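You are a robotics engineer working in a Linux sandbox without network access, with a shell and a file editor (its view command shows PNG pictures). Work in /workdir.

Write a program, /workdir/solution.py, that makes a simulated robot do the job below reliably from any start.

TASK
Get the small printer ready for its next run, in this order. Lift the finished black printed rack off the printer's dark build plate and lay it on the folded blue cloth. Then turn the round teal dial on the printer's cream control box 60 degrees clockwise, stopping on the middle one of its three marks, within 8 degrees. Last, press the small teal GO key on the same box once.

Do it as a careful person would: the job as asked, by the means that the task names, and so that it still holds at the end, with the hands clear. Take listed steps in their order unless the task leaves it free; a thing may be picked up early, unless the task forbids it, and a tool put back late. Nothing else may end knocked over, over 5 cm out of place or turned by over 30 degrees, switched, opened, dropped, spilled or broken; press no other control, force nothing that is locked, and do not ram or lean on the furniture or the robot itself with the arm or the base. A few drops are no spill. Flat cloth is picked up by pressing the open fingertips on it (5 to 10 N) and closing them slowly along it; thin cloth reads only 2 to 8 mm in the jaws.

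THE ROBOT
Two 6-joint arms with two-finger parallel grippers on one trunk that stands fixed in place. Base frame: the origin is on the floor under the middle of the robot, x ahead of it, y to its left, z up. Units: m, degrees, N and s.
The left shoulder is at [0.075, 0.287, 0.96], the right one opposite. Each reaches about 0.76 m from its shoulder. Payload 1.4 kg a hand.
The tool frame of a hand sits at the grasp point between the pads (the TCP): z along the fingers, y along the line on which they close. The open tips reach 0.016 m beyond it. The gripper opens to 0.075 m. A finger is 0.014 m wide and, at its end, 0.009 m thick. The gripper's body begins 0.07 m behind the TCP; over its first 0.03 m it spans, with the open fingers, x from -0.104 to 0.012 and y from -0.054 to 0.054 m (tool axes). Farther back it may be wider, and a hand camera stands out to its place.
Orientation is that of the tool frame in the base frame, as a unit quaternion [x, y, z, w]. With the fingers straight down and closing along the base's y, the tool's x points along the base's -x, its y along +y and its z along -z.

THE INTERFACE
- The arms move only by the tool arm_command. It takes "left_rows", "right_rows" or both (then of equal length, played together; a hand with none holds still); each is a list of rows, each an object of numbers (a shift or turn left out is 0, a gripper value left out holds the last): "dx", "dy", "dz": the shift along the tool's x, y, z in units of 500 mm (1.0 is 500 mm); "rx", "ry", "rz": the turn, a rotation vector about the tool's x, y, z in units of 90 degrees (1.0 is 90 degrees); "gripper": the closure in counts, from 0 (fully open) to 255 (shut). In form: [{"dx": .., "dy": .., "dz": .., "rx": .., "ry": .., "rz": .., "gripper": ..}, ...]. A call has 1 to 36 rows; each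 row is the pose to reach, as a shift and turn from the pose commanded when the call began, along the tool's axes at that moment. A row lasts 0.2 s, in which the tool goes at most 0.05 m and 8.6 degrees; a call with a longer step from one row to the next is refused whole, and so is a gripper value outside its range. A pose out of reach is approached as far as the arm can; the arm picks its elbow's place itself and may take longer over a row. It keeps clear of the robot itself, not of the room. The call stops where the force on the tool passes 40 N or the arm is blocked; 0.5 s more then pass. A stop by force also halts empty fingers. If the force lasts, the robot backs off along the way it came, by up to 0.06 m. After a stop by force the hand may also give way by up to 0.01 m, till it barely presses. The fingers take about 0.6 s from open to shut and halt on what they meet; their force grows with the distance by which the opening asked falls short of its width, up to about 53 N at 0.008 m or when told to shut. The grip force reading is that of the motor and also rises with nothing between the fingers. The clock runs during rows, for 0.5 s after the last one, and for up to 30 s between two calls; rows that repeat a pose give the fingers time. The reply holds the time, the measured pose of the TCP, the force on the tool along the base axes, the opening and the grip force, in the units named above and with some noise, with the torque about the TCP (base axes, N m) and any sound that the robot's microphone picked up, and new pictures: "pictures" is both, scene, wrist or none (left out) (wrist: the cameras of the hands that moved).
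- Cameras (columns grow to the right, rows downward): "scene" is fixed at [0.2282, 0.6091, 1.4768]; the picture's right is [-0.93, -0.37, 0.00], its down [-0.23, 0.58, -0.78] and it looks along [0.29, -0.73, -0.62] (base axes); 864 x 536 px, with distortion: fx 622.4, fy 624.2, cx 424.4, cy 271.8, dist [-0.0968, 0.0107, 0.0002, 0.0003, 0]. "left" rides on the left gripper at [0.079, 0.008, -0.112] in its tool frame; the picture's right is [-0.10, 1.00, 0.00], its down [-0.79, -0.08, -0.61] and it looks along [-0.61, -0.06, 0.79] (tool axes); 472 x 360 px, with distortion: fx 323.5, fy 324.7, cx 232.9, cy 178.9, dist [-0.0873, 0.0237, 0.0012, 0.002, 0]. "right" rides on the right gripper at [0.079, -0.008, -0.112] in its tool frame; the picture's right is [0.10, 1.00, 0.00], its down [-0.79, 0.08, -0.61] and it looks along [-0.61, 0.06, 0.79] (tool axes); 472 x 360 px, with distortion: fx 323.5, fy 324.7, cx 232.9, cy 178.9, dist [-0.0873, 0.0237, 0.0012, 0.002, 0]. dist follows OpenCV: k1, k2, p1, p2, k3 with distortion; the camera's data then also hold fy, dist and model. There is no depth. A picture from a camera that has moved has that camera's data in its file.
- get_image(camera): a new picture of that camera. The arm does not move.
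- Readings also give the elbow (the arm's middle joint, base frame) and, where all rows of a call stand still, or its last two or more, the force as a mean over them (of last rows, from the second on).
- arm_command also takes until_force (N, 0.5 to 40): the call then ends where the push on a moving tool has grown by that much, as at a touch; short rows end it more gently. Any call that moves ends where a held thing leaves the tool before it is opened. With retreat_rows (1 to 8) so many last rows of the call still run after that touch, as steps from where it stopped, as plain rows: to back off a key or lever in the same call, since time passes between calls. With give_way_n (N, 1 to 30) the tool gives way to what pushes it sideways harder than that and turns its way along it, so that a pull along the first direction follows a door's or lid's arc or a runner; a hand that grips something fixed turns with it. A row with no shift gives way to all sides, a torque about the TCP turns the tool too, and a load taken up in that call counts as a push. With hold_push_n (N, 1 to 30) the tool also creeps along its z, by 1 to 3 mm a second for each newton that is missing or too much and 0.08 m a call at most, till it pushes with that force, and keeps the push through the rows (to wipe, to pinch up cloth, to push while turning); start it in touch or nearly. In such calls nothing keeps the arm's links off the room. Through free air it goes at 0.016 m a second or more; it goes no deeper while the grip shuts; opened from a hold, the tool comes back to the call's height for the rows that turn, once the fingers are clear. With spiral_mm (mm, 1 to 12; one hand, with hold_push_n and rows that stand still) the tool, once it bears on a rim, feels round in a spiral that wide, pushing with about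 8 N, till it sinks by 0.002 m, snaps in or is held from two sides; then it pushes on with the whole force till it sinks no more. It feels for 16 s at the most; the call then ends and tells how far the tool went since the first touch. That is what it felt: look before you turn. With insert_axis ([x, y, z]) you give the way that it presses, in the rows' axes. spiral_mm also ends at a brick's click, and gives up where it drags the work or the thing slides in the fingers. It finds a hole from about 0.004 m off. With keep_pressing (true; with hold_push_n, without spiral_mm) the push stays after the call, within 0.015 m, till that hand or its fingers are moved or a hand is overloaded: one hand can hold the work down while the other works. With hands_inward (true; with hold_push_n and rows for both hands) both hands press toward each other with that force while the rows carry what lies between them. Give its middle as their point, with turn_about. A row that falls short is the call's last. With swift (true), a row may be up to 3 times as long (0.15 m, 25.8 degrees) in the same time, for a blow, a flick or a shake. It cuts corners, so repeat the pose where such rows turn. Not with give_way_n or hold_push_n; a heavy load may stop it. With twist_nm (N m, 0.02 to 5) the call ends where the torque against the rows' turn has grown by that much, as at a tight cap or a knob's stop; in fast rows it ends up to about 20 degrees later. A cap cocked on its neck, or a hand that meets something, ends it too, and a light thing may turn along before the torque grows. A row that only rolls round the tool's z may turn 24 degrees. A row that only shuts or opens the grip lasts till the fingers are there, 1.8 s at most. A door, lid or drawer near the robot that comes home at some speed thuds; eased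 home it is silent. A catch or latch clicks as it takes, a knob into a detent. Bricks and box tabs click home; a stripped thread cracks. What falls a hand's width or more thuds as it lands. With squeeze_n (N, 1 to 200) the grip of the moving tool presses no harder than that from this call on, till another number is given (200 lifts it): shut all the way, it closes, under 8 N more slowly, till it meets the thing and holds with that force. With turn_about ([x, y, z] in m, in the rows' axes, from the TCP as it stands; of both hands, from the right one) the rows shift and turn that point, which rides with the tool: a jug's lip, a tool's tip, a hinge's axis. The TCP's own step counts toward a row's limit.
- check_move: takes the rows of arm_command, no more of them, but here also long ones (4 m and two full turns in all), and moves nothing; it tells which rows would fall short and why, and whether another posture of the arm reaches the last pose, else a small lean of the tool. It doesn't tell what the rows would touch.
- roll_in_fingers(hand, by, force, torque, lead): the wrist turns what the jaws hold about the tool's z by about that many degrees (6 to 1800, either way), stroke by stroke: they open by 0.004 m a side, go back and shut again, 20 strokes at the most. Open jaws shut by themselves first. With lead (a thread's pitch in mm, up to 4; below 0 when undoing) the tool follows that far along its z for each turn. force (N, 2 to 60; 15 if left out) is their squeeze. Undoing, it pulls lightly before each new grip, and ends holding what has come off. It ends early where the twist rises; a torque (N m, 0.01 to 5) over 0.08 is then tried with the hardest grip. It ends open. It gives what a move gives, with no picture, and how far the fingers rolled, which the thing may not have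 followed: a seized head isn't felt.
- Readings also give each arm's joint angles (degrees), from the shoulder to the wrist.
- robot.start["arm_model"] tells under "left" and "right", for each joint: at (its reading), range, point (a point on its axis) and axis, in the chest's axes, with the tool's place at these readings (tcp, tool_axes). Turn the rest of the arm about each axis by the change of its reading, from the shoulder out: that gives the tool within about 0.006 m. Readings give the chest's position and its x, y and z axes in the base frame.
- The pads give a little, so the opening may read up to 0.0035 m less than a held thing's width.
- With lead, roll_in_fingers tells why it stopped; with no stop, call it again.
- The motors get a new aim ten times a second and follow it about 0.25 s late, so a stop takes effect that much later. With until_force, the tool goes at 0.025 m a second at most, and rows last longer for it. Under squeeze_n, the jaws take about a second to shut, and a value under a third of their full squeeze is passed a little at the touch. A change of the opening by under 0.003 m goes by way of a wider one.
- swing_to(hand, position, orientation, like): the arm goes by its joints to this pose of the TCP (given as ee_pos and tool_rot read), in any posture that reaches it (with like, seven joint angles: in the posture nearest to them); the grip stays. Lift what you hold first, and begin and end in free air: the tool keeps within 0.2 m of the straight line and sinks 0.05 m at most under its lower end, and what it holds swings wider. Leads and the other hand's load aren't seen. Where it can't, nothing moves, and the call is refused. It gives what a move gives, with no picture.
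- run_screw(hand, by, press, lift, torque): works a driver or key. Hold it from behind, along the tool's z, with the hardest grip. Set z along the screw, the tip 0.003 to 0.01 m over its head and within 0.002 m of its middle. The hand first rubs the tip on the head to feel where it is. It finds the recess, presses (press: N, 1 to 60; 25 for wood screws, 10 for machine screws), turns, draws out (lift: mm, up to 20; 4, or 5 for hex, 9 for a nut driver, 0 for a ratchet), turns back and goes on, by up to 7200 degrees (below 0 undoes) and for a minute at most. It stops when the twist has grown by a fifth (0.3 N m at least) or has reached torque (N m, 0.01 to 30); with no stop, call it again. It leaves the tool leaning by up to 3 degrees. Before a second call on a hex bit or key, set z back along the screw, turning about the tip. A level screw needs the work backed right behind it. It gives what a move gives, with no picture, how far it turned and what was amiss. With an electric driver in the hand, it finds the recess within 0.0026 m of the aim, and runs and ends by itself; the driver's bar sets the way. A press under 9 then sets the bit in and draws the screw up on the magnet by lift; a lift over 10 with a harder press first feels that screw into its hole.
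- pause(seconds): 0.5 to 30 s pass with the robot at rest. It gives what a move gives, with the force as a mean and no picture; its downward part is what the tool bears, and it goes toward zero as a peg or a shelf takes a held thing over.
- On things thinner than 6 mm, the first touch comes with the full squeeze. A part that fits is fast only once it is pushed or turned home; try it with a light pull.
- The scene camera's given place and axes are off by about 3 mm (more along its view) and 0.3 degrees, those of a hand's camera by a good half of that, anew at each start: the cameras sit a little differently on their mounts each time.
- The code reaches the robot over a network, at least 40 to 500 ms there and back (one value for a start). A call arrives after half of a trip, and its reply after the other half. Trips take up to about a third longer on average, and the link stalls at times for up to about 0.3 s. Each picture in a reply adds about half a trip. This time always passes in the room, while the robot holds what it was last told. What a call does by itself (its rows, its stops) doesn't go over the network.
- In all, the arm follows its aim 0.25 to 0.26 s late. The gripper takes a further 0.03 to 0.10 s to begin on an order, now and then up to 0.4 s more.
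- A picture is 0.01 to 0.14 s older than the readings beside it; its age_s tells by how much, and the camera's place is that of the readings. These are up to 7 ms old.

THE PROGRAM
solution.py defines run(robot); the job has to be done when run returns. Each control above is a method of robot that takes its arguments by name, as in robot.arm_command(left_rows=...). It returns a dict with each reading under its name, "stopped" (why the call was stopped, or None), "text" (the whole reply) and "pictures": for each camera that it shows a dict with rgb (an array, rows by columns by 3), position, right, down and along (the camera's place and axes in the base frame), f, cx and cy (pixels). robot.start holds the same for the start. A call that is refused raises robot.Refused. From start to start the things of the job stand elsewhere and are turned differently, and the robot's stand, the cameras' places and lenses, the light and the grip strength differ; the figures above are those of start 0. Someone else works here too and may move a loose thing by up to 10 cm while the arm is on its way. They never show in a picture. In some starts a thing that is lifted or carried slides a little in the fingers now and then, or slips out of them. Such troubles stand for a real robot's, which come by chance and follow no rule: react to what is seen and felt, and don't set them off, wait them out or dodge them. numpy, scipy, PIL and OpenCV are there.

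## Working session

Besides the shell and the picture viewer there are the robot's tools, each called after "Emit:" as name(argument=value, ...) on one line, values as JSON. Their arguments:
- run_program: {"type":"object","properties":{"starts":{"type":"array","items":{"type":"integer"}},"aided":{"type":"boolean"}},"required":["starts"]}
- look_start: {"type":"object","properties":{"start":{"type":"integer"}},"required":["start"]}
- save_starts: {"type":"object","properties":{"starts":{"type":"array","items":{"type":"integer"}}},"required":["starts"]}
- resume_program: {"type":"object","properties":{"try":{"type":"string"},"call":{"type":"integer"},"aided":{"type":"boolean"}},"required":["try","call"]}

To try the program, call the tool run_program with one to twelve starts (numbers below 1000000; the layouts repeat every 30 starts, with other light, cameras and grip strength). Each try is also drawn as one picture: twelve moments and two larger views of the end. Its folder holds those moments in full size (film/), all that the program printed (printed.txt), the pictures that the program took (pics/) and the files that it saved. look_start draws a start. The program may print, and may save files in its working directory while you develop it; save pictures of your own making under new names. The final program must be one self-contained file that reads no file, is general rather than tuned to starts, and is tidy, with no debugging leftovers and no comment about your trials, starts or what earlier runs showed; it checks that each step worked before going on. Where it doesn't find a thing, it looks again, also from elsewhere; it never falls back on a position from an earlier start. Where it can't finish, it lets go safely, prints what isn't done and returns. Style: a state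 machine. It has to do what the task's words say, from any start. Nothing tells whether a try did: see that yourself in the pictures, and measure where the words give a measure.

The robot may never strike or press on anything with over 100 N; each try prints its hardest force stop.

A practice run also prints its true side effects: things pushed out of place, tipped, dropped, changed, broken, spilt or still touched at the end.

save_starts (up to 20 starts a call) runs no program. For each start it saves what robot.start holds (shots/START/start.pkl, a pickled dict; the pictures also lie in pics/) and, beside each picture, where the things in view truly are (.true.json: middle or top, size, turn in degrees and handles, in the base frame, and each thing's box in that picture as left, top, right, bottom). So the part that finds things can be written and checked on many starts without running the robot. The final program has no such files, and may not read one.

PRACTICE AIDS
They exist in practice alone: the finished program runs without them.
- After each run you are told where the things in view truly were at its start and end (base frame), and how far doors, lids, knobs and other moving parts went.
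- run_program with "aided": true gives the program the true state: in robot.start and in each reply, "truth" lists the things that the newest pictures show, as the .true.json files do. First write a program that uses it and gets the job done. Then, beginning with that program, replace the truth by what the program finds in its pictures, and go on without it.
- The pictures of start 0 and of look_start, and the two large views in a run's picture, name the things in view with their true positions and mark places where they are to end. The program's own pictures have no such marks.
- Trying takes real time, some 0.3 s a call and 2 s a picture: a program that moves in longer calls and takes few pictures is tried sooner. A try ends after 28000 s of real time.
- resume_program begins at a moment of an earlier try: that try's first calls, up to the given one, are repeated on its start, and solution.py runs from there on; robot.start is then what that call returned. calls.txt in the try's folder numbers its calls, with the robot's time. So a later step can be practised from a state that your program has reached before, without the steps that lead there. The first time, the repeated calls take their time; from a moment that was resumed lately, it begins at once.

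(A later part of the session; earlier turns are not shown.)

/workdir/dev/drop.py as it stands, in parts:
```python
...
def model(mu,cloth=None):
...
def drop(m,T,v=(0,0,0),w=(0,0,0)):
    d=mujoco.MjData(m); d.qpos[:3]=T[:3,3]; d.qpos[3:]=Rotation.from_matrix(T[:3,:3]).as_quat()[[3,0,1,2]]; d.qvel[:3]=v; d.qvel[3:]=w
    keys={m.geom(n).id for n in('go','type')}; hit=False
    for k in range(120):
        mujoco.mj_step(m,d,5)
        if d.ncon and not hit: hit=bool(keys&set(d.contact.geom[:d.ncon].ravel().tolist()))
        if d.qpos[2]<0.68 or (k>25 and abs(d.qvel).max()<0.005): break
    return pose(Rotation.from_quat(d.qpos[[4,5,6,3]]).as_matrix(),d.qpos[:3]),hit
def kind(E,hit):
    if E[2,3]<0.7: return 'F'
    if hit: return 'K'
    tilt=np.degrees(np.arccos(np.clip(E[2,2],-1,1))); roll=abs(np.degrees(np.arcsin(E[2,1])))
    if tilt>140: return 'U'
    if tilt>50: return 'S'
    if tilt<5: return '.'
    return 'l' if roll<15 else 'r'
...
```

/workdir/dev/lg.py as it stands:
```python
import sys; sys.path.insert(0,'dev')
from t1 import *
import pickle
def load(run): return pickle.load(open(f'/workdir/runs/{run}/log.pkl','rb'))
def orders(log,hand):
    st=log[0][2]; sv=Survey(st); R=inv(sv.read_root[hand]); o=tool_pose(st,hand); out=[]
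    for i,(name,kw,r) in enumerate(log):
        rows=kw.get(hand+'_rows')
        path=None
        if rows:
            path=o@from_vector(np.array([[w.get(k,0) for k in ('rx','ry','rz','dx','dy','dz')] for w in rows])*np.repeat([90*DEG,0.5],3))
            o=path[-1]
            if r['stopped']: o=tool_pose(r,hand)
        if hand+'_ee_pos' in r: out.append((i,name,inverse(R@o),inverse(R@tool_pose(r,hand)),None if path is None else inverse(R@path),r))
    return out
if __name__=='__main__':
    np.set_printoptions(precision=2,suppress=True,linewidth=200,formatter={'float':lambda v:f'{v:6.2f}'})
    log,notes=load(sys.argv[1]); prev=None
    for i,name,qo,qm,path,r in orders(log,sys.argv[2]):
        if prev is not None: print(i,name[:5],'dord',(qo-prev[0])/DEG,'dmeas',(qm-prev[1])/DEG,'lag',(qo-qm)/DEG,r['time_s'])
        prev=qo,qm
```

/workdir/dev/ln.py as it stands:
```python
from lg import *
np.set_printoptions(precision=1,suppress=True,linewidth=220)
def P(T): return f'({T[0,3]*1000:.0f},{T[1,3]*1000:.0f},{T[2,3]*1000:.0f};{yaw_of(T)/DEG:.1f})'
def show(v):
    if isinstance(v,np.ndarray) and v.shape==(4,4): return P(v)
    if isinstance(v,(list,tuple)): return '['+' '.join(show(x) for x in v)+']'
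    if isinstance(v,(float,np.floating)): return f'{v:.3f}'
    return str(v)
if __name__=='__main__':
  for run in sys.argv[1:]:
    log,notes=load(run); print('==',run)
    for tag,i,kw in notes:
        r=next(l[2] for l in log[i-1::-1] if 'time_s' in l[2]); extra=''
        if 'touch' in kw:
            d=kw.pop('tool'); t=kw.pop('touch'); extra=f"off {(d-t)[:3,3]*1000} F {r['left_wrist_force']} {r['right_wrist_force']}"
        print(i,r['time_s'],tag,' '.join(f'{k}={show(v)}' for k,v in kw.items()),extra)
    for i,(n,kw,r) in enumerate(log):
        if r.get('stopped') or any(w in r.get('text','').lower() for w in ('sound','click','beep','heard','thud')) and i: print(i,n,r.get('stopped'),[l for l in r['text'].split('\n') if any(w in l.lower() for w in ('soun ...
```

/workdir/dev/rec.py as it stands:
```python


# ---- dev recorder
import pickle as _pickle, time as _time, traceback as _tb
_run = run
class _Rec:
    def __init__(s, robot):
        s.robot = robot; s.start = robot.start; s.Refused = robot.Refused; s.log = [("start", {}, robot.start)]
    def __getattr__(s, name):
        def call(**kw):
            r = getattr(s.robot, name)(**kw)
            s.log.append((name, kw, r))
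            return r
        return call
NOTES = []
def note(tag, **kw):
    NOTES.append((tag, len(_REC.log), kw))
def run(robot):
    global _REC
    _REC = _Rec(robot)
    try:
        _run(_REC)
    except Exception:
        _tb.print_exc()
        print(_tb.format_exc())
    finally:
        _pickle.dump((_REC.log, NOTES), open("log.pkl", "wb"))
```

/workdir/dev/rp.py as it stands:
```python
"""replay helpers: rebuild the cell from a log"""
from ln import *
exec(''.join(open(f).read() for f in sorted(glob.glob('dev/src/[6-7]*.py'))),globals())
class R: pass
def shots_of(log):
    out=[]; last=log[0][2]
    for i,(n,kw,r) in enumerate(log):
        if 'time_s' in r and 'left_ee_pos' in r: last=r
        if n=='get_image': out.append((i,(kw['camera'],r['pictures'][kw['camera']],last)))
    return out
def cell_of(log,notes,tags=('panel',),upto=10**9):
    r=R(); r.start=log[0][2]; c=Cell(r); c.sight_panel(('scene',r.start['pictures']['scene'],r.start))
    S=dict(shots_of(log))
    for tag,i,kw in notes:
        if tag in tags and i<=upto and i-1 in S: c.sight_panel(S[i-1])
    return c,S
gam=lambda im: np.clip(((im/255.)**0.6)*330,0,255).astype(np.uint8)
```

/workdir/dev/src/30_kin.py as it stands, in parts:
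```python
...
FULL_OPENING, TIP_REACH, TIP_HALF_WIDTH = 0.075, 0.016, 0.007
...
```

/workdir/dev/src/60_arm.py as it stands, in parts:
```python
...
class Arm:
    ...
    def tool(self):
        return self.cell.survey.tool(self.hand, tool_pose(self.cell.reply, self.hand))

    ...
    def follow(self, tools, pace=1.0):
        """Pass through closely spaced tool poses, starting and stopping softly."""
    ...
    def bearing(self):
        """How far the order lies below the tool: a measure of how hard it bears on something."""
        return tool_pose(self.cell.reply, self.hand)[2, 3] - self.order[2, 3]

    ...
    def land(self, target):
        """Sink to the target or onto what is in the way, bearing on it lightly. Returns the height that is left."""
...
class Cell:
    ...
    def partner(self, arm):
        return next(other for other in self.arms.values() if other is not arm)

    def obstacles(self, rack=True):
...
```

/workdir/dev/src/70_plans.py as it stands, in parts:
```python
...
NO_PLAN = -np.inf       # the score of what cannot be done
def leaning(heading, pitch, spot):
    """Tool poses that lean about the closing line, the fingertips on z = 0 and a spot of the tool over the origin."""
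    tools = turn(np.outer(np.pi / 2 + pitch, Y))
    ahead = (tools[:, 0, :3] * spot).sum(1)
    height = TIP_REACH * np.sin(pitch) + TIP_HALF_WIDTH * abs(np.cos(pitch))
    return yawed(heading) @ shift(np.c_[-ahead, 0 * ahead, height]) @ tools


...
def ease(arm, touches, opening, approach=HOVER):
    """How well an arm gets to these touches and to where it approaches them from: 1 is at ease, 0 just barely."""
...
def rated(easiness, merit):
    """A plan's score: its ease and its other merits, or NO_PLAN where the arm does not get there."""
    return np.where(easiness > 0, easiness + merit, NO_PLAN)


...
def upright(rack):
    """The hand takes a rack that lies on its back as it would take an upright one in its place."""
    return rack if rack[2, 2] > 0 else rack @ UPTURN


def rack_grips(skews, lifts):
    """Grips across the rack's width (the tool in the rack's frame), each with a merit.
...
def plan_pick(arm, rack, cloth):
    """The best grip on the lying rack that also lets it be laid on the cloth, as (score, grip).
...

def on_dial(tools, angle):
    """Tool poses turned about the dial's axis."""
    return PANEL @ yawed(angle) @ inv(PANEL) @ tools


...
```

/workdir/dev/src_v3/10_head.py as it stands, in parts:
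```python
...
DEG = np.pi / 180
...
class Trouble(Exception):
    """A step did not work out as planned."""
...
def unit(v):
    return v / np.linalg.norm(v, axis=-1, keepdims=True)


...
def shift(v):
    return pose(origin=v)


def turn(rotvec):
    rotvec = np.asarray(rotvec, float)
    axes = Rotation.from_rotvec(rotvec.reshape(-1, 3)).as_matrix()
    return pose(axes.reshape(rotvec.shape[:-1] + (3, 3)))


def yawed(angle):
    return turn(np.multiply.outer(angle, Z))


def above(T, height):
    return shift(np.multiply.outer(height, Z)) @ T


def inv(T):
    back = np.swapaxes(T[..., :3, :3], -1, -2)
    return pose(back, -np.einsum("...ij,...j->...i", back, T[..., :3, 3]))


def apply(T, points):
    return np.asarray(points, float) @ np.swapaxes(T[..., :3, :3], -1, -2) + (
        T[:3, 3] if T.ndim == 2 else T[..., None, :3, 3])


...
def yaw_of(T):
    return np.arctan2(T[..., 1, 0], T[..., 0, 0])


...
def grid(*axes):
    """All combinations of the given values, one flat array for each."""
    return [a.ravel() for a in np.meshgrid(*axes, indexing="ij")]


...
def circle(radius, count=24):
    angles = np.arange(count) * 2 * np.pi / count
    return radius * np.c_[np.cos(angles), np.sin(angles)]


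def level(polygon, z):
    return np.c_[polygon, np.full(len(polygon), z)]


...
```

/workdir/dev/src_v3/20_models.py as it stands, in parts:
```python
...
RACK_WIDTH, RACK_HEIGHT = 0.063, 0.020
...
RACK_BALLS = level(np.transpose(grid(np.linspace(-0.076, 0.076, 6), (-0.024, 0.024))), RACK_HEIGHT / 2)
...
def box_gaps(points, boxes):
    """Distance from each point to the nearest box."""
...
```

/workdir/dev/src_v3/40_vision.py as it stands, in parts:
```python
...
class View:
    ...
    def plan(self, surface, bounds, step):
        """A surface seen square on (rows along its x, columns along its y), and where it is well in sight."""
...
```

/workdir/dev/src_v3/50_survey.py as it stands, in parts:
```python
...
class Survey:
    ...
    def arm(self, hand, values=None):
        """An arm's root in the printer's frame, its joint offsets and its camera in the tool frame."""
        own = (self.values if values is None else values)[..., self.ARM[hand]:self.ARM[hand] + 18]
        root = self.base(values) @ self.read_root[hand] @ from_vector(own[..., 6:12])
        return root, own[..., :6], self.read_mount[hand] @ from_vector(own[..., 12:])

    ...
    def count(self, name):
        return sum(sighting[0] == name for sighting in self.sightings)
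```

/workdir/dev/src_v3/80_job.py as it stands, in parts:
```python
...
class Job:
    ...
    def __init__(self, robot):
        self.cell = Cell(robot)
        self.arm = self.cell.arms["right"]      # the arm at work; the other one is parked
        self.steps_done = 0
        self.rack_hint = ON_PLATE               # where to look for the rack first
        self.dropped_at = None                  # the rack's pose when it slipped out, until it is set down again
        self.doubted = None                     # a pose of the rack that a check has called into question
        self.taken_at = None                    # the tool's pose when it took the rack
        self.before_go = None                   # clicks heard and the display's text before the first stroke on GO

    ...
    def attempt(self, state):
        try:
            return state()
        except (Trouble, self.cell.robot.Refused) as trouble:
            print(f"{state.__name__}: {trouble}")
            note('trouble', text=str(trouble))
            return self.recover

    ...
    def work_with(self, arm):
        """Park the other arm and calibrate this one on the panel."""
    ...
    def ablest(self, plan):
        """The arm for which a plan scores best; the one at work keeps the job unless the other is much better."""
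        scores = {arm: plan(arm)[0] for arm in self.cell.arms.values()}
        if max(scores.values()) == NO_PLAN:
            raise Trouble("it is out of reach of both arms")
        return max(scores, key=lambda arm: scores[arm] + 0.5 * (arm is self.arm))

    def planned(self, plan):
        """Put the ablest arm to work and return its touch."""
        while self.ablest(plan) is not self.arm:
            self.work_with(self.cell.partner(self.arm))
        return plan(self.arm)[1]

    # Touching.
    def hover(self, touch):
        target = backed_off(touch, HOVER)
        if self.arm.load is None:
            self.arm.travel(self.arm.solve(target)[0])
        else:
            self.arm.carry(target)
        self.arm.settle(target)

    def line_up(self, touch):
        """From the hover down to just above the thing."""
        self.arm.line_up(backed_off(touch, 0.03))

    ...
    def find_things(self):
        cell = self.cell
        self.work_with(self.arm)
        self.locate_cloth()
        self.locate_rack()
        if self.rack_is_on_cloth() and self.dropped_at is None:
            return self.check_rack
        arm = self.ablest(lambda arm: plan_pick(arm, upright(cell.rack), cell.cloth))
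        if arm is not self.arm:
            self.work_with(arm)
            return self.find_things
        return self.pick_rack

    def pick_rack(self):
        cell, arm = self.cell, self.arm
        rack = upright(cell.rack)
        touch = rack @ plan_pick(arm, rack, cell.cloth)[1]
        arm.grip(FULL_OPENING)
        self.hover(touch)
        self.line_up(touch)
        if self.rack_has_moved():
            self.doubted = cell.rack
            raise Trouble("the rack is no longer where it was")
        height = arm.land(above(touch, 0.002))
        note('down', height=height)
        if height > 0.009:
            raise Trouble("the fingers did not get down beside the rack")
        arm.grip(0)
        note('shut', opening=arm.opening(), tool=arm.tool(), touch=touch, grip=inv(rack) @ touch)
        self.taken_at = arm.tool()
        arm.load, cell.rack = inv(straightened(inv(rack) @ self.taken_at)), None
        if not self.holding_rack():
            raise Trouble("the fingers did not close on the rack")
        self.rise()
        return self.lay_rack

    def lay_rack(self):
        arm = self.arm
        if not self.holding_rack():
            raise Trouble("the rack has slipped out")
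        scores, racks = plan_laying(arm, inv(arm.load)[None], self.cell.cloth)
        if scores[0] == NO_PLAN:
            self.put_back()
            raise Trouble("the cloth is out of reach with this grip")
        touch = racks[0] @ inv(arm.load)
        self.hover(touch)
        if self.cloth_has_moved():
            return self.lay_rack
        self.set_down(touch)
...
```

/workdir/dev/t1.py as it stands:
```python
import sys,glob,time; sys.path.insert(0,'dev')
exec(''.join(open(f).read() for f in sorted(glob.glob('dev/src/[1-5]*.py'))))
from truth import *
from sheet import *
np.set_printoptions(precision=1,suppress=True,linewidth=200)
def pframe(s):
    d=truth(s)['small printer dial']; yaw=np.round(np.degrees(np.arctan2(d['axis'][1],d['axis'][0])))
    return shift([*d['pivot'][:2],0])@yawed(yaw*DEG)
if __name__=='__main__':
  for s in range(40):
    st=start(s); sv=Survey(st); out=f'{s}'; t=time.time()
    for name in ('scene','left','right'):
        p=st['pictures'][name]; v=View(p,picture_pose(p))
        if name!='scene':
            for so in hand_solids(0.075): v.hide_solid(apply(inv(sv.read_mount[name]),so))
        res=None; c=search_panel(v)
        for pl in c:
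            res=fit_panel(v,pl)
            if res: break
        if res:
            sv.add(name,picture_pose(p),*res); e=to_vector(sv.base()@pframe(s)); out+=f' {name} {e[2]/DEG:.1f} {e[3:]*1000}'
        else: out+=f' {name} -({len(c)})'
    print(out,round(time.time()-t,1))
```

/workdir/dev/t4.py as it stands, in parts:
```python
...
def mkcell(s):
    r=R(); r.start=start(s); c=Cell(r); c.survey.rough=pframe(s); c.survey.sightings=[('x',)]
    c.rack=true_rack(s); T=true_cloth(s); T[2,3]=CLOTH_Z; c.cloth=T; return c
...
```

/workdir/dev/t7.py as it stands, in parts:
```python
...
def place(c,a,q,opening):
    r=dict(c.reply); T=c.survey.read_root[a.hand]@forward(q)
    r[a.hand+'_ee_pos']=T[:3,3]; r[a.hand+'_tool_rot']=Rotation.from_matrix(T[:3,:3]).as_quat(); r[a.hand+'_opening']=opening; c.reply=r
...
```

```bash
cd /workdir; cat > dev/map2.py <<'E'
from t7 import *
import drop as D
skews=np.arange(-24,25,8)*DEG
G=[rack_grips([0],[0]),rack_grips(skews,[0,0.006])]
def quick(a,rack):
    out=[]
    for g,m in G:
        e=ease(a,rack@g,FULL_OPENING); out.append(np.where(e>0,e+m,-9).max())
        if out[-1]>0.2: break
    return max(out)
L=(0,3,9,10,11,14,18,21,24,29,1,22); C={}; M={}
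for k,s in enumerate(L):
    c=mkcell(s); place(c,c.arms['left'],np.array([45,-15,95,70,0,0])*DEG,0.075); place(c,c.arms['right'],np.array([-45,-15,95,70,0,0])*DEG,0.075); C[s]=c
    mu,damp=((0.2,0.5),(0.3,0.35),(0.25,1),(0.35,0.5))[k%4]; m=D.model(mu,c.cloth); m.geom_solref[:]=(0.006,damp); M[s]=m
def outcome(s,T,rng,v=(0,0.08,0)):
    c=C[s]; T=shift(rng.normal(size=3)*0.002+(-0.002,0,-0.012))@T@turn(rng.normal(size=3)*DEG)
    E,hit=D.drop(M[s],T,v,rng.normal(size=3)*0.3); kd=D.kind(E,hit)
    if kd in 'FKUS': return kd
    if E[2,3]>0.775 and kd=='.': return '.'
    sc=quick(c.arms['right'],E)
    if sc<0: sc=max(sc,quick(c.arms['left'],E))
    return '.' if sc>0 else 'p' if sc>-5 else 'n'
if __name__=='__main__':
  rng=np.random.default_rng(0)
  for spec in sys.argv[1:]:
    x,yaw=map(float,spec.split(',')); line=''
    for y in np.arange(-0.04,0.141,0.02):
        line+=' '+''.join(sorted(outcome(s,shift((x,y+rng.uniform(-0.01,0.01),0.885))@yawed((yaw+180*(k%4==3))*DEG),rng) for k,s in enumerate(L)))
    print(f'{x:.3f} {yaw:4.0f}',line,flush=True)
E
export OMP_NUM_THREADS=1 OPENBLAS_NUM_THREADS=1; time (python dev/map2.py 0.115,0 0.115,-15 0.115,-30 0.115,-45 0.115,-60 > /tmp/d0.txt &  python dev/map2.py 0.10,0 0.10,-15 0.10,-30 0.10,-45 0.10,-60 > /tmp/d1.txt; wait); cat /tmp/d0.txt /tmp/d1.txt
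```

```text
0.115    0  ............ ............ ............ ...........n ....SUUUnnnn .UUUUUUnnnnn ...nnnnnnnpp .........npp ...........U ...........U
0.115  -15  ............ ............ ..........Up ......SUnnpp ..UUUUUUUUpp ...UUUUUnppp ........pppp ...........U .........SUn .........Snn
0.115  -30  .........nnn ...........n ......SUnppp .SSSUUnppppp ..SUUUUUUUUn .........UUp ............ ...........n ...........n ...........n
0.115  -45  ............ ......nnnnnn UUUnnnnppppp .SSSSUUUnppp ..UUUUUUUUUU ...........p ............ ............ ...........p ..........np
0.115  -60  ..........Sn .SSUUUUUUUnn SSUUUUnnnnnn SUUUUUUUUUUn SSUUUnnppppp ........pppp ...........n .........npp ..........nn .......nnppp
0.100    0  ............ ............ ...........p ............ ...SSUUUUUUU UUUUUUUnnnnn .....nnnnnnp ..........np ..........Up ...........U
0.100  -15  ...........K ............ ............ ..........SU .SSSUUUUUUUU ...UUUUUUUUp ..........np ...........S ...........n ............
0.100  -30  ..........Kp ............ .......nnppp ...SSSUppppp SUUUUUUUUUUp ....UUUUUUUU ............ ..........nn ...........p ............
0.100  -45  ...........K ...nnnnnnnnn .Unnnnnnnnpp SUUUnnpppppp UUUUUUUUUUUU ...UUUUUUUUp ............ ............ ............ ...........p
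0.100  -60  ...........n ....FUUnnnpp SSUUUUnnnnnn SSSUUUUUUUnn UUUUUUUUUUUU ....UUUUUUUU ...........p ...........n .........nnn ...........n
real	1m48.272s
user	3m4.886s
sys	0m1.077s
```

```bash
cd /workdir; python - <<'E'
def sub(f,a,b):
    s=open(f).read(); assert s.count(a)==1,(f,a,s.count(a)); open(f,'w').write(s.replace(a,b))
sub('dev/src/70_plans.py','''def on_dial(''','''def drawn(rack, along, ways):
    """The rack's poses once a spot along it has been drawn these ways, with its other end trailing."""
    spot, tail = apply(rack, np.outer((along, -0.075 * np.sign(along)), X))
    swing = np.angle((spot + ways - tail) @ (1, 1j, 0) / ((spot - tail) @ (1, 1j, 0)))
    return shift(spot + ways) @ yawed(swing) @ shift(-spot) @ rack


def plan_drawing(arm, rack, cloth):
    """The best way to draw a hemmed-in rack free under the shut fingertips, as (score, tool poses on that way).

    It leads to where either arm has a grip, or else toward the cloth.
    """
    best, (grips, merit) = (NO_PLAN, None), rack_grips([0], [0])
    heading, pitch = grid(np.arange(0, 360, 12) * DEG, np.arange(30, 91, 6) * DEG)
    ways = level(np.vstack([circle(length, 12) for length in (0.02, 0.04)]), 0)
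    rise = 0.5 / max(abs(rack[2, 1]) / RACK_WIDTH, abs(rack[2, 2]) / RACK_HEIGHT)
    for along in (-0.06, -0.02, 0.02, 0.06):
        spot = apply(rack, (along, 0, RACK_HEIGHT / 2)) + rise * Z
        touches = shift(spot) @ leaning(heading, pitch, TIP_REACH * Z)
        at_first = ease(arm, touches, 0)
        for way, moved in zip(ways, drawn(rack, along, ways)) if at_first.max() > 0 else []:
            score = rated(np.minimum(at_first, ease(arm, shift(way) @ touches, 0)), 0.5 * np.sin(pitch))
            if score.max() > NO_PLAN and box_gaps(apply(moved, RACK_BALLS), arm.cell.obstacles(rack=False)).min() > 0:
                grip = max(rated(ease(a, moved @ grips, FULL_OPENING), merit).max() for a in arm.cell.arms.values())
                total = 0.3 * score.max() + max(grip + 1, 0) + 5 * way @ unit(cloth[:3, 3] - spot)
                path = shift(np.linspace(0 * way, way, 10)) @ touches[score.argmax()]
                best = max(best, (total, path), key=lambda plan: plan[0])
    return best


def on_dial(''')
E
cat > dev/drop8.py <<'E'
from t7 import *
import pickle
O=pickle.load(open('dev/outc.pkl','rb')); part=int(sys.argv[1]); C={}
bad=sorted(k for p in (0,1) for k,kd,sc in pickle.load(open(f'/tmp/res{p}.pkl','rb')) if sc<0)
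for run in ('031_start22','033_start10','033_start14','033_start30'):
    log,notes=pickle.load(open(f'runs/{run}/log.pkl','rb')); E=[kw for t,i,kw in notes if t=='racks' and kw['fits'][0][1]>0.5][-1]['fits'][0][0]
    O.append((int(run[-2:])%30,None,E,'real')); bad.append(len(O)-1)
f=lambda E:'(%.0f,%.0f,%.0f)'%tuple(apply(E,(0,0,0.01))*1000)+' y%.0f p%.0f r%.0f'%(yaw_of(E)/DEG,np.degrees(np.arcsin(E[2,0])),np.degrees(np.arctan2(E[2,1],E[2,2])))
for k in bad[part::2]:
    s,T,E,kind=O[k]
    if s not in C:
        c=mkcell(s); place(c,c.arms['left'],np.array([45,-15,95,70,0,0])*DEG,0.075); place(c,c.arms['right'],np.array([-45,-15,95,70,0,0])*DEG,0.075); C[s]=c
    c=C[s]; c.rack=E; t=time.time(); out=f'{k:3d} {s:2d} {kind} {f(E)}'
    for h in ('right','left'):
        sc,path=plan_drawing(c.arms[h],upright(E),c.cloth); out+=f' | {h[0]} {sc:.2f}'
        if path is not None:
            g=path[0]; out+=f' at{apply(inv(E),apply(g,TIP_REACH*Z))[0]*1000:4.0f} h{np.degrees(np.arctan2(g[1,2],g[0,2])):4.0f} p{np.degrees(np.arcsin(-g[2,2])):3.0f} way{(path[-1]-g)[:2,3]*1000}'
    print(out,round(time.time()-t,1),flush=True)
E
export OMP_NUM_THREADS=1 OPENBLAS_NUM_THREADS=1; time (python dev/drop8.py 0 > /tmp/e0.txt &  python dev/drop8.py 1 > /tmp/e1.txt; wait); cat /tmp/e0.txt /tmp/e1.txt
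```

```text
  2  0 l (73,86,785) y9 p-6 r13 | r 2.58 at -21 h   0 p 48 way[ 0. 40.] | l 2.61 at -21 h   0 p 66 way[ 0. 40.] 9.9
 30  1 . (97,109,770) y13 p-0 r0 | r 2.71 at -20 h   0 p 54 way[-20.   34.6] | l 2.71 at -20 h   0 p 60 way[-20.   34.6] 14.6
 54  3 . (114,74,770) y-6 p-0 r0 | r 2.60 at -20 h -24 p 48 way[-20.   34.6] | l 2.60 at -20 h -48 p 48 way[-20.   34.6] 12.0
 57  3 . (105,102,770) y13 p-0 r0 | r 2.69 at -20 h   0 p 48 way[-20.   34.6] | l 2.70 at -20 h   0 p 54 way[-20.   34.6] 10.7
 73  4 . (86,102,770) y1 p-0 r0 | r 0.54 at  20 h   0 p 42 way[-40.   0.] | l 0.55 at  20 h   0 p 48 way[-40.   0.] 8.2
111  6 U (123,85,768) y166 p-0 r175 | r 0.52 at  60 h   0 p 54 way[-10.   17.3] | l 0.53 at  60 h -48 p 66 way[-10.   17.3] 3.8
141  8 U (102,90,768) y-170 p-0 r175 | r 0.49 at  60 h   0 p 60 way[10.  17.3] | l 0.49 at  60 h -84 p 60 way[10.  17.3] 4.7
168 10 l (82,95,783) y9 p-6 r9 | r 2.69 at -22 h   0 p 54 way[-20.   34.6] | l 2.71 at -21 h   0 p 72 way[-20.   34.6] 12.5
188 11 . (94,96,770) y13 p-0 r-0 | r 0.56 at -20 h   0 p 42 way[-34.6  20. ] | l 0.59 at -20 h   0 p 66 way[-34.6  20. ] 6.6
220 13 . (152,49,770) y-51 p-0 r0 | r 2.04 at -60 h   0 p 42 way[-34.6  20. ] | l 2.09 at -60 h   0 p 48 way[-34.6  20. ] 4.8
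237 14 . (104,73,770) y-7 p0 r0 | r 2.56 at -20 h -12 p 42 way[ 0. 40.] | l 2.60 at -20 h -12 p 54 way[ 0. 40.] 7.1
245 15 . (151,84,770) y-2 p-0 r-0 | r 2.22 at -60 h -12 p 36 way[-20.   34.6] | l 2.46 at -20 h -12 p 36 way[-20.   34.6] 2.8
287 17 . (129,66,770) y180 p-0 r0 | r 2.20 at  20 h -24 p 42 way[ 0. 40.] | l 2.20 at  20 h -60 p 42 way[ 0. 40.] 4.9
304 19 . (95,90,770) y-170 p-0 r0 | r 2.32 at  60 h  24 p 42 way[-20.   34.6] | l 2.62 at  20 h   0 p 54 way[ 0. 40.] 5.7
313 19 . (88,96,770) y-169 p-0 r0 | r 2.13 at  60 h  24 p 42 way[-34.6  20. ] | l 2.47 at  20 h   0 p 48 way[20.  34.6] 6.6
324 20 . (120,60,770) y0 p-0 r-0 | r 0.24 at -60 h   0 p 42 way[17.3 10. ] | l 1.88 at -20 h -24 p 42 way[20.  34.6] 3.2
351 21 l (98,82,788) y5 p-11 r4 | r 2.63 at -23 h   0 p 54 way[-20.   34.6] | l 2.64 at -23 h -60 p 60 way[-20.   34.6] 15.2
360 22 l (135,87,781) y11 p-6 r4 | r 2.46 at -22 h -12 p 42 way[-20.   34.6] | l 2.46 at -22 h -12 p 42 way[-20.   34.6] 7.3
385 24 . (131,91,770) y9 p-0 r0 | r 2.13 at -60 h -24 p 42 way[-20.   34.6] | l 2.17 at -60 h   0 p 66 way[-20.   34.6] 8.6
399 24 . (108,68,770) y-14 p-0 r0 | r 2.52 at -60 h   0 p 48 way[ 0. 40.] | l 2.55 at -60 h   0 p 72 way[ 0. 40.] 11.8
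412 25 . (131,61,770) y-27 p0 r0 | r 1.74 at -60 h   0 p 48 way[10.  17.3] | l 1.75 at -60 h   0 p 54 way[10.  17.3] 3.7
434 27 . (148,65,770) y-10 p-0 r0 | r 2.37 at -60 h -24 p 48 way[ 0. 40.] | l 2.37 at -60 h -60 p 48 way[ 0. 40.] 5.1
477 29 . (102,84,770) y-4 p0 r0 | r 2.45 at -20 h -12 p 48 way[20.  34.6] | l 2.47 at -60 h  24 p 72 way[20.  34.6] 14.5
481 10 real (97,86,781) y-3 p-7 r6 | r 2.66 at -22 h   0 p 54 way[-20.   34.6] | l 2.67 at -22 h   0 p 60 way[-20.   34.6] 13.5
483  0 real (115,59,794) y-12 p1 r-74 | r 0.46 at -19 h   0 p 36 way[-20.   0.] | l 0.55 at  21 h -12 p 30 way[-20.   34.6] 4.2
 13  0 S (134,65,791) y1 p-0 r-66 | r 0.53 at -60 h   0 p 42 way[-40.   0.] | l 0.55 at -60 h -48 p 60 way[-40.   0.] 4.6
 45  2 . (104,92,770) y13 p-0 r0 | r 2.53 at -20 h   0 p 48 way[-20.   34.6] | l 2.54 at -20 h -48 p 54 way[-20.   34.6] 6.5
 56  3 . (108,93,770) y4 p-0 r0 | r 2.67 at -20 h   0 p 48 way[-20.   34.6] | l 2.68 at -20 h   0 p 54 way[-20.   34.6] 15.6
 60  3 . (103,105,770) y10 p-0 r-0 | r 2.69 at -20 h   0 p 48 way[-20.   34.6] | l 2.71 at -20 h   0 p 60 way[-20.   34.6] 11.8
 79  4 . (96,91,770) y8 p-0 r0 | r 0.60 at -20 h   0 p 54 way[-34.6  20. ] | l 0.61 at -20 h -48 p 60 way[-34.6  20. ] 5.5
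133  8 . (113,72,770) y171 p0 r0 | r 1.53 at  20 h   0 p 42 way[34.6 20. ] | l 1.50 at  20 h -12 p 48 way[10.  17.3] 3.8
162 10 l (110,79,781) y-5 p-6 r5 | r 2.59 at -21 h   0 p 48 way[-20.   34.6] | l 2.60 at -21 h   0 p 54 way[-20.   34.6] 12.2
178 11 . (76,105,770) y1 p-0 r0 | r 0.89 at  20 h   0 p 42 way[ -0. -40.] | l 1.07 at  20 h -24 p 48 way[ -0. -40.] 10.4
193 12 U (83,122,768) y40 p-0 r175 | r 0.53 at -60 h   0 p 60 way[-10.   17.3] | l 0.54 at -60 h-108 p 66 way[-10.   17.3] 9.2
234 14 . (106,86,770) y6 p-0 r0 | r 2.61 at -20 h -12 p 42 way[ 0. 40.] | l 2.63 at -20 h -48 p 54 way[ 0. 40.] 9.4
242 15 . (82,118,770) y17 p-0 r0 | r 2.71 at -60 h   0 p 54 way[-20.   34.6] | l 2.73 at -20 h -48 p 66 way[-20.   34.6] 12.2
284 17 l (157,-16,804) y-139 p21 r-13 | r 0.60 at  66 h   0 p 42 way[-20.   34.6] | l 0.58 at  66 h -60 p 36 way[-20.   34.6] 2.5
300 18 l (67,98,785) y15 p-9 r4 | r 2.71 at -62 h   0 p 66 way[-20.   34.6] | l 2.72 at -62 h-132 p 78 way[-20.   34.6] 20.8
306 19 . (125,64,770) y172 p0 r0 | r 1.70 at  60 h  24 p 36 way[-20.   34.6] | l 2.24 at  20 h -24 p 48 way[-20.   34.6] 3.6
314 19 . (100,87,770) y-170 p-0 r0 | r 2.12 at  60 h  24 p 42 way[-20.   34.6] | l 2.59 at  20 h   0 p 54 way[ 0. 40.] 6.8
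348 21 S (112,94,805) y2 p-11 r-90 | r 0.57 at -67 h   0 p 60 way[-20.   34.6] | l 0.58 at -67 h -84 p 66 way[-20.   34.6] 11.1
357 22 l (139,78,780) y3 p-6 r3 | r 2.36 at -22 h -12 p 42 way[-20.   34.6] | l 2.36 at -22 h -12 p 42 way[-20.   34.6] 6.7
384 24 . (164,-14,770) y68 p-0 r0 | r -inf | l -inf 0.2
394 24 . (150,83,770) y-1 p0 r0 | r 2.19 at -60 h -12 p 42 way[-20.   34.6] | l 2.43 at -20 h -12 p 36 way[-20.   34.6] 6.2
409 25 U (146,98,777) y9 p-5 r-177 | r 0.56 at -61 h   0 p 48 way[-40.   0.] | l 0.57 at -61 h   0 p 54 way[-40.   0.] 3.8
426 26 . (116,63,770) y166 p0 r0 | r 2.21 at  60 h   0 p 54 way[20.  34.6] | l 2.21 at  60 h -60 p 54 way[20.  34.6] 4.8
456 28 l (96,110,783) y17 p-7 r5 | r -inf | l 2.68 at -22 h   0 p 54 way[-20.   34.6] 3.5
480 22 real (156,-3,804) y42 p-20 r21 | r 0.58 at -66 h   0 p 36 way[-20.   34.6] | l 0.59 at -66 h -48 p 42 way[-20.   34.6] 2.4
482 14 real (86,83,769) y7 p-0 r5 | r 0.61 at -60 h   0 p 54 way[-20.   34.6] | l 0.63 at -20 h -12 p 66 way[-20.   34.6] 8.5
real	3m24.030s
user	6m14.678s
sys	0m1.290s
```

```bash
cd /workdir; cat dev/mkres.py; ls dev/x*.py; cat dev/xs3.py; sed -n 40,62p runs/033_start14/calls.txt | cut -c1-150; python dev/ln.py 033_start14 | head -24
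```

```text
"""python dev/mkres.py RUN CALL tail.py : solution.py that resumes RUN at CALL with its calibration, runs experiment(job)"""
from rp import *
import base64
run,call,tail=sys.argv[1],int(sys.argv[2]),sys.argv[3]
log,notes=load(run); c,S=cell_of(log,notes,('panel','pointer'),upto=call+1)
st=dict(survey=c.survey.__dict__,order={},cloth=None,rack=None)
for hand in HANDS:
    o=tool_pose(log[0][2],hand)
    for name,kw,r in log[1:call+1]:
        rows=kw.get(hand+'_rows')
        if rows:
            o=o@from_vector(np.array([rows[-1].get(k,0) for k in ('rx','ry','rz','dx','dy','dz')])*np.repeat([90*DEG,0.5],3))
            if r['stopped']: o=tool_pose(r,hand)
    st['order'][hand]=o
for tag,i,kw in notes:
    if i<=call+1:
        if tag=='cloth': st['cloth']=kw['cloth']
        if tag in('hover','laid'): st['rack']=kw['rack']
        if tag=='racks': st['rack']=kw['fits'][0][0]
src=''.join(open(f).read() for f in sorted(glob.glob('dev/src/*.py')))
src+=f'''
import pickle,base64
STATE=pickle.loads(base64.b64decode({base64.b64encode(pickle.dumps(st))!r}))
def _sv(self,start): self.__dict__.update(STATE['survey'])
Survey.__init__=_sv
def run(robot):
    job=Job(robot)
    for h,a in job.cell.arms.items(): a.order=STATE['order'][h]
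    job.cell.cloth,job.cell.rack=STATE['cloth'],STATE['rack']
    np.set_printoptions(precision=1,suppress=True,linewidth=200)
    experiment(job)
'''+open(tail).read()+open('dev/rec.py').read()
open('solution.py','w').write(src)
dev/x1.py
dev/x2.py
dev/xk1.py
dev/xk2.py
dev/xk3.py
dev/xk4.py
dev/xk5.py
dev/xkb.py
dev/xs1.py
dev/xs2.py
dev/xs3.py

SQ=200; DROP=0.04; YAW=None
def experiment(job):
    cell,arm=job.cell,job.arm
    arm.grip(0,squeeze_n=SQ)
    job.taken_at=arm.tool()
    arm.load, cell.rack = inv(straightened(inv(cell.rack) @ job.taken_at)), None
    job.rise()
    scores, racks = plan_laying(arm, inv(arm.load)[None], cell.cloth)
    touch = racks[0] @ inv(arm.load)
    try:
        if DROP is None: job.hover(touch)
        else:
            way=arm.place_of(arm.level_route(above(touch,HOVER),0.012,True))
            if YAW is not None:
                R_=way@arm.load; w=np.clip(np.arange(len(way))/60,0,1)
                way=shift(R_[:,:3,3])@yawed(yaw_of(R_)*(1-w)+w*YAW*DEG)@inv(arm.load)
            arm.trim=np.zeros(6); arm.follow(way[(way@arm.load)[:,1,3]<DROP],0.5)
            print('rack at',(arm.tool()@arm.load)[:3,3]*1000)
            arm.grip(FULL_OPENING); print(cell.reply.get('heard'))
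    except Trouble as t:
        print(t, cell.reply.get('heard'), arm.tool()[:3,3]*1000)
    cell.wait(); print(cell.reply.get('heard'), arm.opening())
    job.let_go(); job.rise()
    earlier=[]
    for k in range(4):
        job.look_at(np.array([0.12,-0.03,0.81]),earlier,0.22,0.32)
        note('look')
    cell.shoot('scene')
40 95.5 s arm_command
41 98.0 s arm_command
42 103.0 s arm_command
43 104.4 s arm_command
44 105.8 s pause
45 107.5 s arm_command
46 109.0 s pause
47 110.8 s arm_command
48 112.2 s pause
49 112.6 s get_image
50 118.6 s arm_command
51 120.1 s pause
52 120.4 s get_image
53 122.5 s pause
54 122.9 s get_image
55 131.0 s arm_command
56 132.4 s pause
57 132.9 s get_image
58 162.3 s arm_command
59 166.2 s arm_command
60 167.7 s pause
61 168.2 s get_image
62 199.7 s arm_command
== 033_start14
7 13.1 panel ok=True 
11 24.1 panel ok=True 
14 29.9 panel ok=True 
17 36.4 panel ok=True 
19 38.7 cloth cloth=(-10,232,780;45.0) match=0.265 
22 44.7 cloth cloth=(-8,248,780;60.0) match=0.799 
24 47.2 racks fits=[[(71,-187,850;0.2) 0.926] [(64,-214,850;-179.4) 0.274]] 
27 54.5 racks fits=[[(72,-187,850;0.3) 0.847] [(72,-187,850;0.4) 0.847]] 
31 68.5 racks fits=[[(72,-187,850;0.2) 0.814] [(72,-187,850;0.1) 0.813]] 
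38 86.5 racks fits=[[(72,-185,850;-1.9) 0.341] [(208,-321,850;-1.8) 0.308]] 
38 86.5 hover rack=(72,-187,850;0.2) seen=(79,-191,850;-0.4) fit=0.811 own=0.811 
40 93.5 down height=0.001 
41 95.5 shut opening=0.062 grip=(-40,-0,12;-180.0) off [ 1.9 -1.5  3.1] F [0.3, -0.1, 0.7] [2.1, 0.5, 1.7]
43 103.0 inject y=0.115 rack=(79,113,851;9.7) 
46 107.5 trouble text=injected drop 
50 112.2 cloth cloth=(-6,246,780;60.0) match=0.297 
53 120.1 cloth cloth=(0,248,780;54.0) match=0.906 
55 122.5 racks fits=[[(83,108,760;10.5) 0.795] [(74,111,760;-172.0) 0.315]] 
58 132.4 racks fits=[[(83,107,760;11.0) 0.851] [(83,106,760;11.1) 0.823]] 
62 167.7 racks fits=[[(83,107,759;10.8) 0.793] [(83,107,759;10.8) 0.793]] 
74 214.8 racks fits=[[(107,-40,760;0.9) 0.310] [(57,-113,850;-0.3) 0.299]] 
74 214.8 hover rack=(83,107,759;10.8) seen=(86,109,757;11.1) fit=0.883 own=0.883 
75 223.8 down height=0.029 
```

```bash
cd /workdir; python - <<'E'
def sub(f,a,b):
    s=open(f).read(); assert s.count(a)==1,(f,a,s.count(a)); open(f,'w').write(s.replace(a,b))
J='dev/src/80_job.py'
sub(J,'''        """The arm for which a plan scores best; the one at work keeps the job unless the other is much better."""
        scores = {arm: plan(arm)[0] for arm in self.cell.arms.values()}
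        if max(scores.values()) == NO_PLAN:
            raise Trouble("it is out of reach of both arms")
        return max(scores, key=lambda arm: scores[arm] + 0.5 * (arm is self.arm))

    def planned(self, plan):
        """Put the ablest arm to work and return its touch."""
        while self.ablest(plan) is not self.arm:
            self.work_with(self.cell.partner(self.arm))
        return plan(self.arm)[1]
''','''        """The best score of a plan and its arm; the one at work keeps the job unless the other is much better."""
        options = [(plan(arm)[0], arm) for arm in self.cell.arms.values()]
        return max(options, key=lambda option: option[0] + 0.5 * (option[1] is self.arm))

    def planned(self, plan):
        """Put the ablest arm to work and return its touch."""
        score, arm = self.ablest(plan)
        if score == NO_PLAN:
            raise Trouble("it is out of reach of both arms")
        if arm is self.arm:
            return plan(arm)[1]
        self.work_with(arm)
        return self.planned(plan)
''')
sub(J,'''        arm = self.ablest(lambda arm: plan_pick(arm, upright(cell.rack), cell.cloth))
        if arm is not self.arm:
            self.work_with(arm)
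            return self.find_things
        return self.pick_rack
''','''        rack = upright(cell.rack)
        options = [(*self.ablest(lambda arm: plan_pick(arm, rack, cell.cloth)), self.pick_rack)]
        if options[0][0] < 0:
            options.append((*self.ablest(lambda arm: plan_drawing(arm, rack, cell.cloth)), self.draw_rack))
        note('options', scores=[option[0] for option in options])
        score, arm, state = max(options, key=lambda option: option[0])
        if score == NO_PLAN:
            raise Trouble("the rack is out of reach of both arms")
        if arm is not self.arm:
            self.work_with(arm)
            return self.find_things
        return state

    def draw_rack(self):
        """Draw a rack that leaves the fingers no room to a freer place, and look at it anew."""
        cell, arm = self.cell, self.arm
        path = plan_drawing(arm, upright(cell.rack), cell.cloth)[1]
        pressed = above(path, -0.012)
        arm.grip(0)
        self.hover(path[0])
        self.line_up(path[0])
        height = arm.land(pressed[0])
        note('press', height=height, bearing=arm.bearing(), tool=arm.tool(), touch=path[0])
        if not 0.002 < height < 0.025:
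            raise Trouble("the fingertips did not come down on the rack")
        arm.follow(pressed, pace=0.15)
        note('drawn', way=(path[-1] - path[0])[:3, 3] * 1000, bearing=arm.bearing(), tool=arm.tool(), touch=path[-1])
        self.dropped_at = path[-1] @ inv(path[0]) @ cell.rack
        self.rack_hint = self.dropped_at[:3, 3]
        self.rise()
        arm.grip(FULL_OPENING)
        return self.find_things
''')
sub(J,"# the rack's pose when it slipped out, until it is set down again","# about where the rack got loose, until it is set down again")
sub('dev/src/70_plans.py','total = 0.3 * score.max() + max(grip + 1, 0) + 5 * way @ unit(cloth[:3, 3] - spot)','total = max(grip, -0.5) - 0.9 + 0.2 * score.max() + 3 * way @ unit(cloth[:3, 3] - spot)')
E
cat > dev/xd.py <<'E'

def experiment(job):
    job.dropped_at = shift((0.079,0.113,0.851)) @ yawed(10*DEG) if job.cell.rack is None else job.cell.rack
    job.rack_hint = job.dropped_at[:3,3]
    job.cell.rack=None
    state=job.find_things
    for k in range(14):
        state=job.attempt(state)
        if state==job.turn_dial: break
E
python dev/mkres.py 033_start14 61 dev/xd.py
```

```text
(no output)
```

Emit:
resume_program(try="033_start14", call=61)

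```text
start 14: the program ran to its end; ended at 414 s after 65 calls; force stops 0; side effects: none; picture: runs/035_start14/film.png
truly, at the start (base frame, m): printed tool rack middle [0.755, -0.063, 0.86], turned 45.0 degrees; folded cleaning cloth middle [0.393, 0.194, 0.77], turned 10.0 degrees; small printer dial middle [0.57, 0.017, 0.803], turned to 0.0 degrees (shut 0.0, open 120.0); go key middle [0.597, -0.023, 0.794], slid to -0.0 (shut 0.0, open 0.002); small printer type key middle [0.62, -0.004, 0.805], slid to -0.0 (shut 0.0, open 0.002); small printer feed tube middle [0.691, 0.157, 1.117]; usb stick middle [0.403, 0.424, 0.764], turned -25.0 degrees
truly, at the end (base frame, m): printed tool rack middle [0.403, 0.202, 0.79], turned 54.0 degrees; folded cleaning cloth middle [0.393, 0.194, 0.77], turned 10.0 degrees; small printer dial middle [0.57, 0.017, 0.803], turned to 0.0 degrees (shut 0.0, open 120.0); go key middle [0.597, -0.023, 0.794], slid to -0.0 (shut 0.0, open 0.002); art brush middle [0.246, 0.571, 0.765], turned -43.0 degrees; marker pen middle [0.251, 0.605, 0.769], turned -48.0 degrees; printed enclosure middle [0.385, 0.555, 0.771], turned -45.0 degrees; usb stick middle [0.403, 0.424, 0.764], turned -25.0 degrees; printed plaque middle [0.302, 0.634, 0.767], turned -45.0 degrees; crimson pla spool middle [0.59, 0.378, 0.81], turned -25.0 degrees; small printer type key middle [0.62, -0.004, 0.805], slid to -0.0 (shut 0.0, open 0.002); filler tin lid middle [0.165, 0.681, 0.762], turned -20.0 degrees; dryer dial middle [0.404, 0.634, 0.784], turned to 0.0 degrees (shut 0.0, open 120.0); filler tin middle [0.233, 0.707, 0.771], turned -45.0 degrees; nozzle dish middle [0.463, 0.484, 0.767], turned 45.0 degrees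; dryer start key middle [0.365, 0.683, 0.786], slid to -0.0 (shut 0.0, open 0.002)
truly, parts that move: small printer dial turns from 0 (shut) to 120 (open) degrees: 0 at the start, 0 to 0 on the way, 0 at the end; go key slides from 0 (shut) to 2 (open) mm: -0 at the start, -0 to -0 on the way, -0 at the end; small printer type key slides from 0 (shut) to 2 (open) mm: -0 at the start, -0 to -0 on the way, -0 at the end; dryer dial turns from 0 (shut) to 120 (open) degrees: 0 at the start, 0 to 0 on the way, 0 at the end; dryer start key slides from 0 (shut) to 2 (open) mm: -0 at the start, -0 to -0 on the way, -0 at the end; bench scale tare button slides from 0 (shut) to 2 (open) mm: -0 at the start, -0 to -0 on the way, -0 at the end; small printer power switch turns from -12 (shut) to 12 (open) degrees: 12 at the start, 12 to 12 on the way, 12 at the end; small printer head slides from -15 (shut) to 210 (open) mm: 0 at the start, 0 to 0 on the way, 0 at the end
```

```bash
cd /workdir; python dev/ln.py 035_start14 | cut -c1-220
```

```text
== 035_start14
3 166.2 cloth cloth=(-6,242,780;57.0) match=0.629 
6 171.7 cloth cloth=(-4,244,780;60.0) match=0.891 
8 174.3 racks fits=[[(84,98,760;9.4) 0.792] [(76,104,760;-171.0) 0.361]] 
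11 185.9 racks fits=[[(84,99,758;8.5) 0.890] [(84,99,758;8.7) 0.889]] 
15 226.4 racks fits=[[(85,99,758;8.6) 0.825] [(85,99,758;8.6) 0.824]] 
15 226.4 options scores=[-inf -0.408] 
22 271.6 press height=0.013 bearing=0.021 off [ 6.4 -1.1  0.6] F [-0.1, 0.7, 0.7] [-6.7, -5.5, 4.1]
23 274.4 drawn way=[-34.6  20.    0. ] bearing=0.023 off [18.7 -5.3  0.3] F [0.1, -0.8, 0.2] [5.8, 4.2, 1.0]
27 280.4 cloth cloth=(0,244,780;54.0) match=0.275 
30 288.2 cloth cloth=(0,248,780;54.0) match=0.898 
32 290.7 racks fits=[[(59,112,760;6.7) 0.788] [(54,84,760;-172.2) 0.476]] 
35 299.6 racks fits=[[(59,111,761;7.2) 0.845] [(59,110,761;7.1) 0.845]] 
38 328.1 racks fits=[[(59,111,761;7.1) 0.846] [(59,111,761;7.2) 0.846]] 
38 328.1 options scores=[0.978] 
46 369.9 racks fits=[[(58,108,763;9.4) 0.665] [(108,-39,760;0.0) 0.313]] 
46 369.9 hover rack=(59,111,761;7.1) seen=(62,110,759;7.5) fit=0.753 own=0.753 
47 380.0 down height=-0.000 
48 382.1 shut opening=0.062 grip=(-72,-0,15;180.0) off [-1.7 -1.   1.5] F [-0.1, 0.3, -0.1] [-1.1, -0.1, 1.8]
54 390.4 overcloth here=0.881 best=(-8,244,780;57.0) there=0.931 opening=0.062 
59 400.0 down height=0.002 opening=0.062 
66 413.6 laid fit=0.912 rack=(12,249,780;8.7) cloth=(0,246,780;54.0) 
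```

```bash
cd /workdir; python dev/ln.py 031_start22 | sed -n 12,26p | cut -c1-160;  python dev/ln.py 033_start30 | sed -n 12,26p | cut -c1-160; python dev/mkres.py 033_start10 73 dev/xd.py
```

```text
45 93.6 down height=0.001 
46 95.3 shut opening=0.062 grip=(-16,-0,14;-180.0) off [ 6.6 -1.3  2.8] F [0.2, 0.1, 0.6] [-4.8, -0.4, 1.7]
48 100.9 inject y=0.000 rack=(110,-5,868;5.1) 
51 104.7 trouble text=injected drop 
55 108.8 cloth cloth=(-16,140,780;69.0) match=0.933 
57 110.7 racks fits=[[(146,-60,760;-2.0) 0.335] [(179,-265,850;-91.1) 0.292]] 
60 122.5 racks fits=[[(154,-1,792;43.2) 0.659] [(154,-1,792;43.4) 0.657]] 
64 161.1 racks fits=[[(151,-2,795;42.5) 0.624] [(151,-3,795;42.6) 0.622]] 
64 161.1 trouble text=it is out of reach of both arms 
69 195.6 cloth cloth=(-16,140,780;69.0) match=0.932 
71 197.5 racks fits=[[(179,-265,850;-91.2) 0.283] [(80,-109,850;4.0) 0.254]] 
74 208.2 racks fits=[[(153,-3,792;42.2) 0.683] [(81,-57,830;23.2) 0.614]] 
78 237.9 racks fits=[[(151,-2,795;42.7) 0.652] [(152,-2,795;42.8) 0.652]] 
78 237.9 trouble text=it is out of reach of both arms 
83 265.1 cloth cloth=(-16,140,780;69.0) match=0.932 
42 77.7 hover rack=(73,-189,850;-0.4) seen=(72,-187,850;-0.4) fit=0.743 own=0.679 
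46 85.7 down height=0.001 
47 87.5 shut opening=0.062 grip=(-48,-0,12;-180.0) off [ 1.5 -1.6  2.9] F [0.4, 0.4, 0.9] [-5.6, -0.4, 1.5]
49 93.5 inject y=0.040 rack=(113,36,864;-0.1) 
52 97.8 trouble text=injected drop 
56 101.9 cloth cloth=(-8,156,780;30.0) match=0.104 
59 108.8 cloth cloth=(-8,160,780;36.0) match=0.667 
63 118.2 cloth cloth=(-10,160,780;36.0) match=0.903 
65 120.1 racks fits=[[(127,95,760;-11.0) 0.424] [(144,-64,760;0.4) 0.336]] 
68 130.0 racks fits=[[(114,58,791;-11.6) 0.550] [(115,54,792;-11.5) 0.538]] 
72 165.3 racks fits=[[(114,58,791;-11.5) 0.500] [(113,58,792;-11.5) 0.500]] 
72 165.3 trouble text=it is out of reach of both arms 
77 200.2 cloth cloth=(-8,156,780;30.0) match=0.603 
80 204.5 cloth cloth=(-12,156,780;33.0) match=0.911 
82 206.3 racks fits=[[(127,95,760;-11.2) 0.436] [(-120,182,780;-90.2) 0.346]] 
```

Emit:
resume_program(try="033_start10", call=73)

```text
start 10: the program ran to its end; ended at 827 s after 150 calls; force stops 0; side effects: tool rack was dropped, not set down; picture: runs/036_start10/film.png
truly, at the start (base frame, m): printed tool rack middle [0.684, -0.134, 0.86], turned 45.0 degrees; folded cleaning cloth middle [0.373, 0.081, 0.77], turned 88.0 degrees; small printer dial middle [0.5, -0.053, 0.803], turned to 0.0 degrees (shut 0.0, open 120.0); go key middle [0.527, -0.094, 0.794], slid to -0.0 (shut 0.0, open 0.002); small printer type key middle [0.549, -0.074, 0.805], slid to -0.0 (shut 0.0, open 0.002); small printer feed tube middle [0.62, 0.087, 1.117]; usb stick middle [0.332, 0.354, 0.764], turned -25.0 degrees; crimson pla spool middle [0.52, 0.308, 0.81], turned -25.0 degrees; nozzle dish middle [0.392, 0.414, 0.767], turned 45.0 degrees
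truly, at the end (base frame, m): printed tool rack middle [0.477, 0.096, 0.78], turned 60.0 degrees; folded cleaning cloth middle [0.343, 0.077, 0.77], turned 84.0 degrees; small printer dial middle [0.5, -0.053, 0.803], turned to 0.0 degrees (shut 0.0, open 120.0); go key middle [0.527, -0.094, 0.794], slid to -0.0 (shut 0.0, open 0.002); small printer type key middle [0.549, -0.074, 0.805], slid to -0.0 (shut 0.0, open 0.002); art brush middle [0.175, 0.501, 0.765], turned -43.0 degrees; marker pen middle [0.18, 0.534, 0.769], turned -48.0 degrees; printed enclosure middle [0.314, 0.484, 0.771], turned -45.0 degrees; printed plaque middle [0.231, 0.564, 0.767], turned -45.0 degrees; dryer dial middle [0.334, 0.563, 0.784], turned to 0.0 degrees (shut 0.0, open 120.0); small printer power switch middle [0.664, 0.117, 0.85], turned to 12.0 degrees (shut -12.0, open 12.0); usb stick middle [0.332, 0.354, 0.764], turned -25.0 degrees; filler tin middle [0.162, 0.636, 0.771], turned -45.0 degrees; crimson pla spool middle [0.52, 0.308, 0.81], turned -25.0 degrees; filler tin lid middle [0.094, 0.61, 0.762], turned -20.0 degrees; nozzle dish middle [0.392, 0.414, 0.767], turned 45.0 degrees
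truly, parts that move: small printer dial turns from 0 (shut) to 120 (open) degrees: 0 at the start, 0 to 0 on the way, 0 at the end; go key slides from 0 (shut) to 2 (open) mm: -0 at the start, -0 to -0 on the way, -0 at the end; small printer type key slides from 0 (shut) to 2 (open) mm: -0 at the start, -0 to -0 on the way, -0 at the end; dryer dial turns from 0 (shut) to 120 (open) degrees: 0 at the start, 0 to 0 on the way, 0 at the end; dryer lid turns from 0 (shut) to 95 (open) degrees: -0 at the start, -0 to -0 on the way, -0 at the end; small printer bed slides from 0 (shut) to 170 (open) mm: 0 at the start, 0 to 0.1 on the way, 0.1 at the end; small printer head slides from -15 (shut) to 210 (open) mm: 0 at the start, 0 to 0 on the way, 0 at the end; small printer beam slides from -80 (shut) to 80 (open) mm: 0 at the start, 0 to 0 on the way, 0 at the end
pick_rack: the fingers did not get down beside the rack
pick_rack: the fingers did not get down beside the rack
pick_rack: the fingers did not get down beside the rack
```

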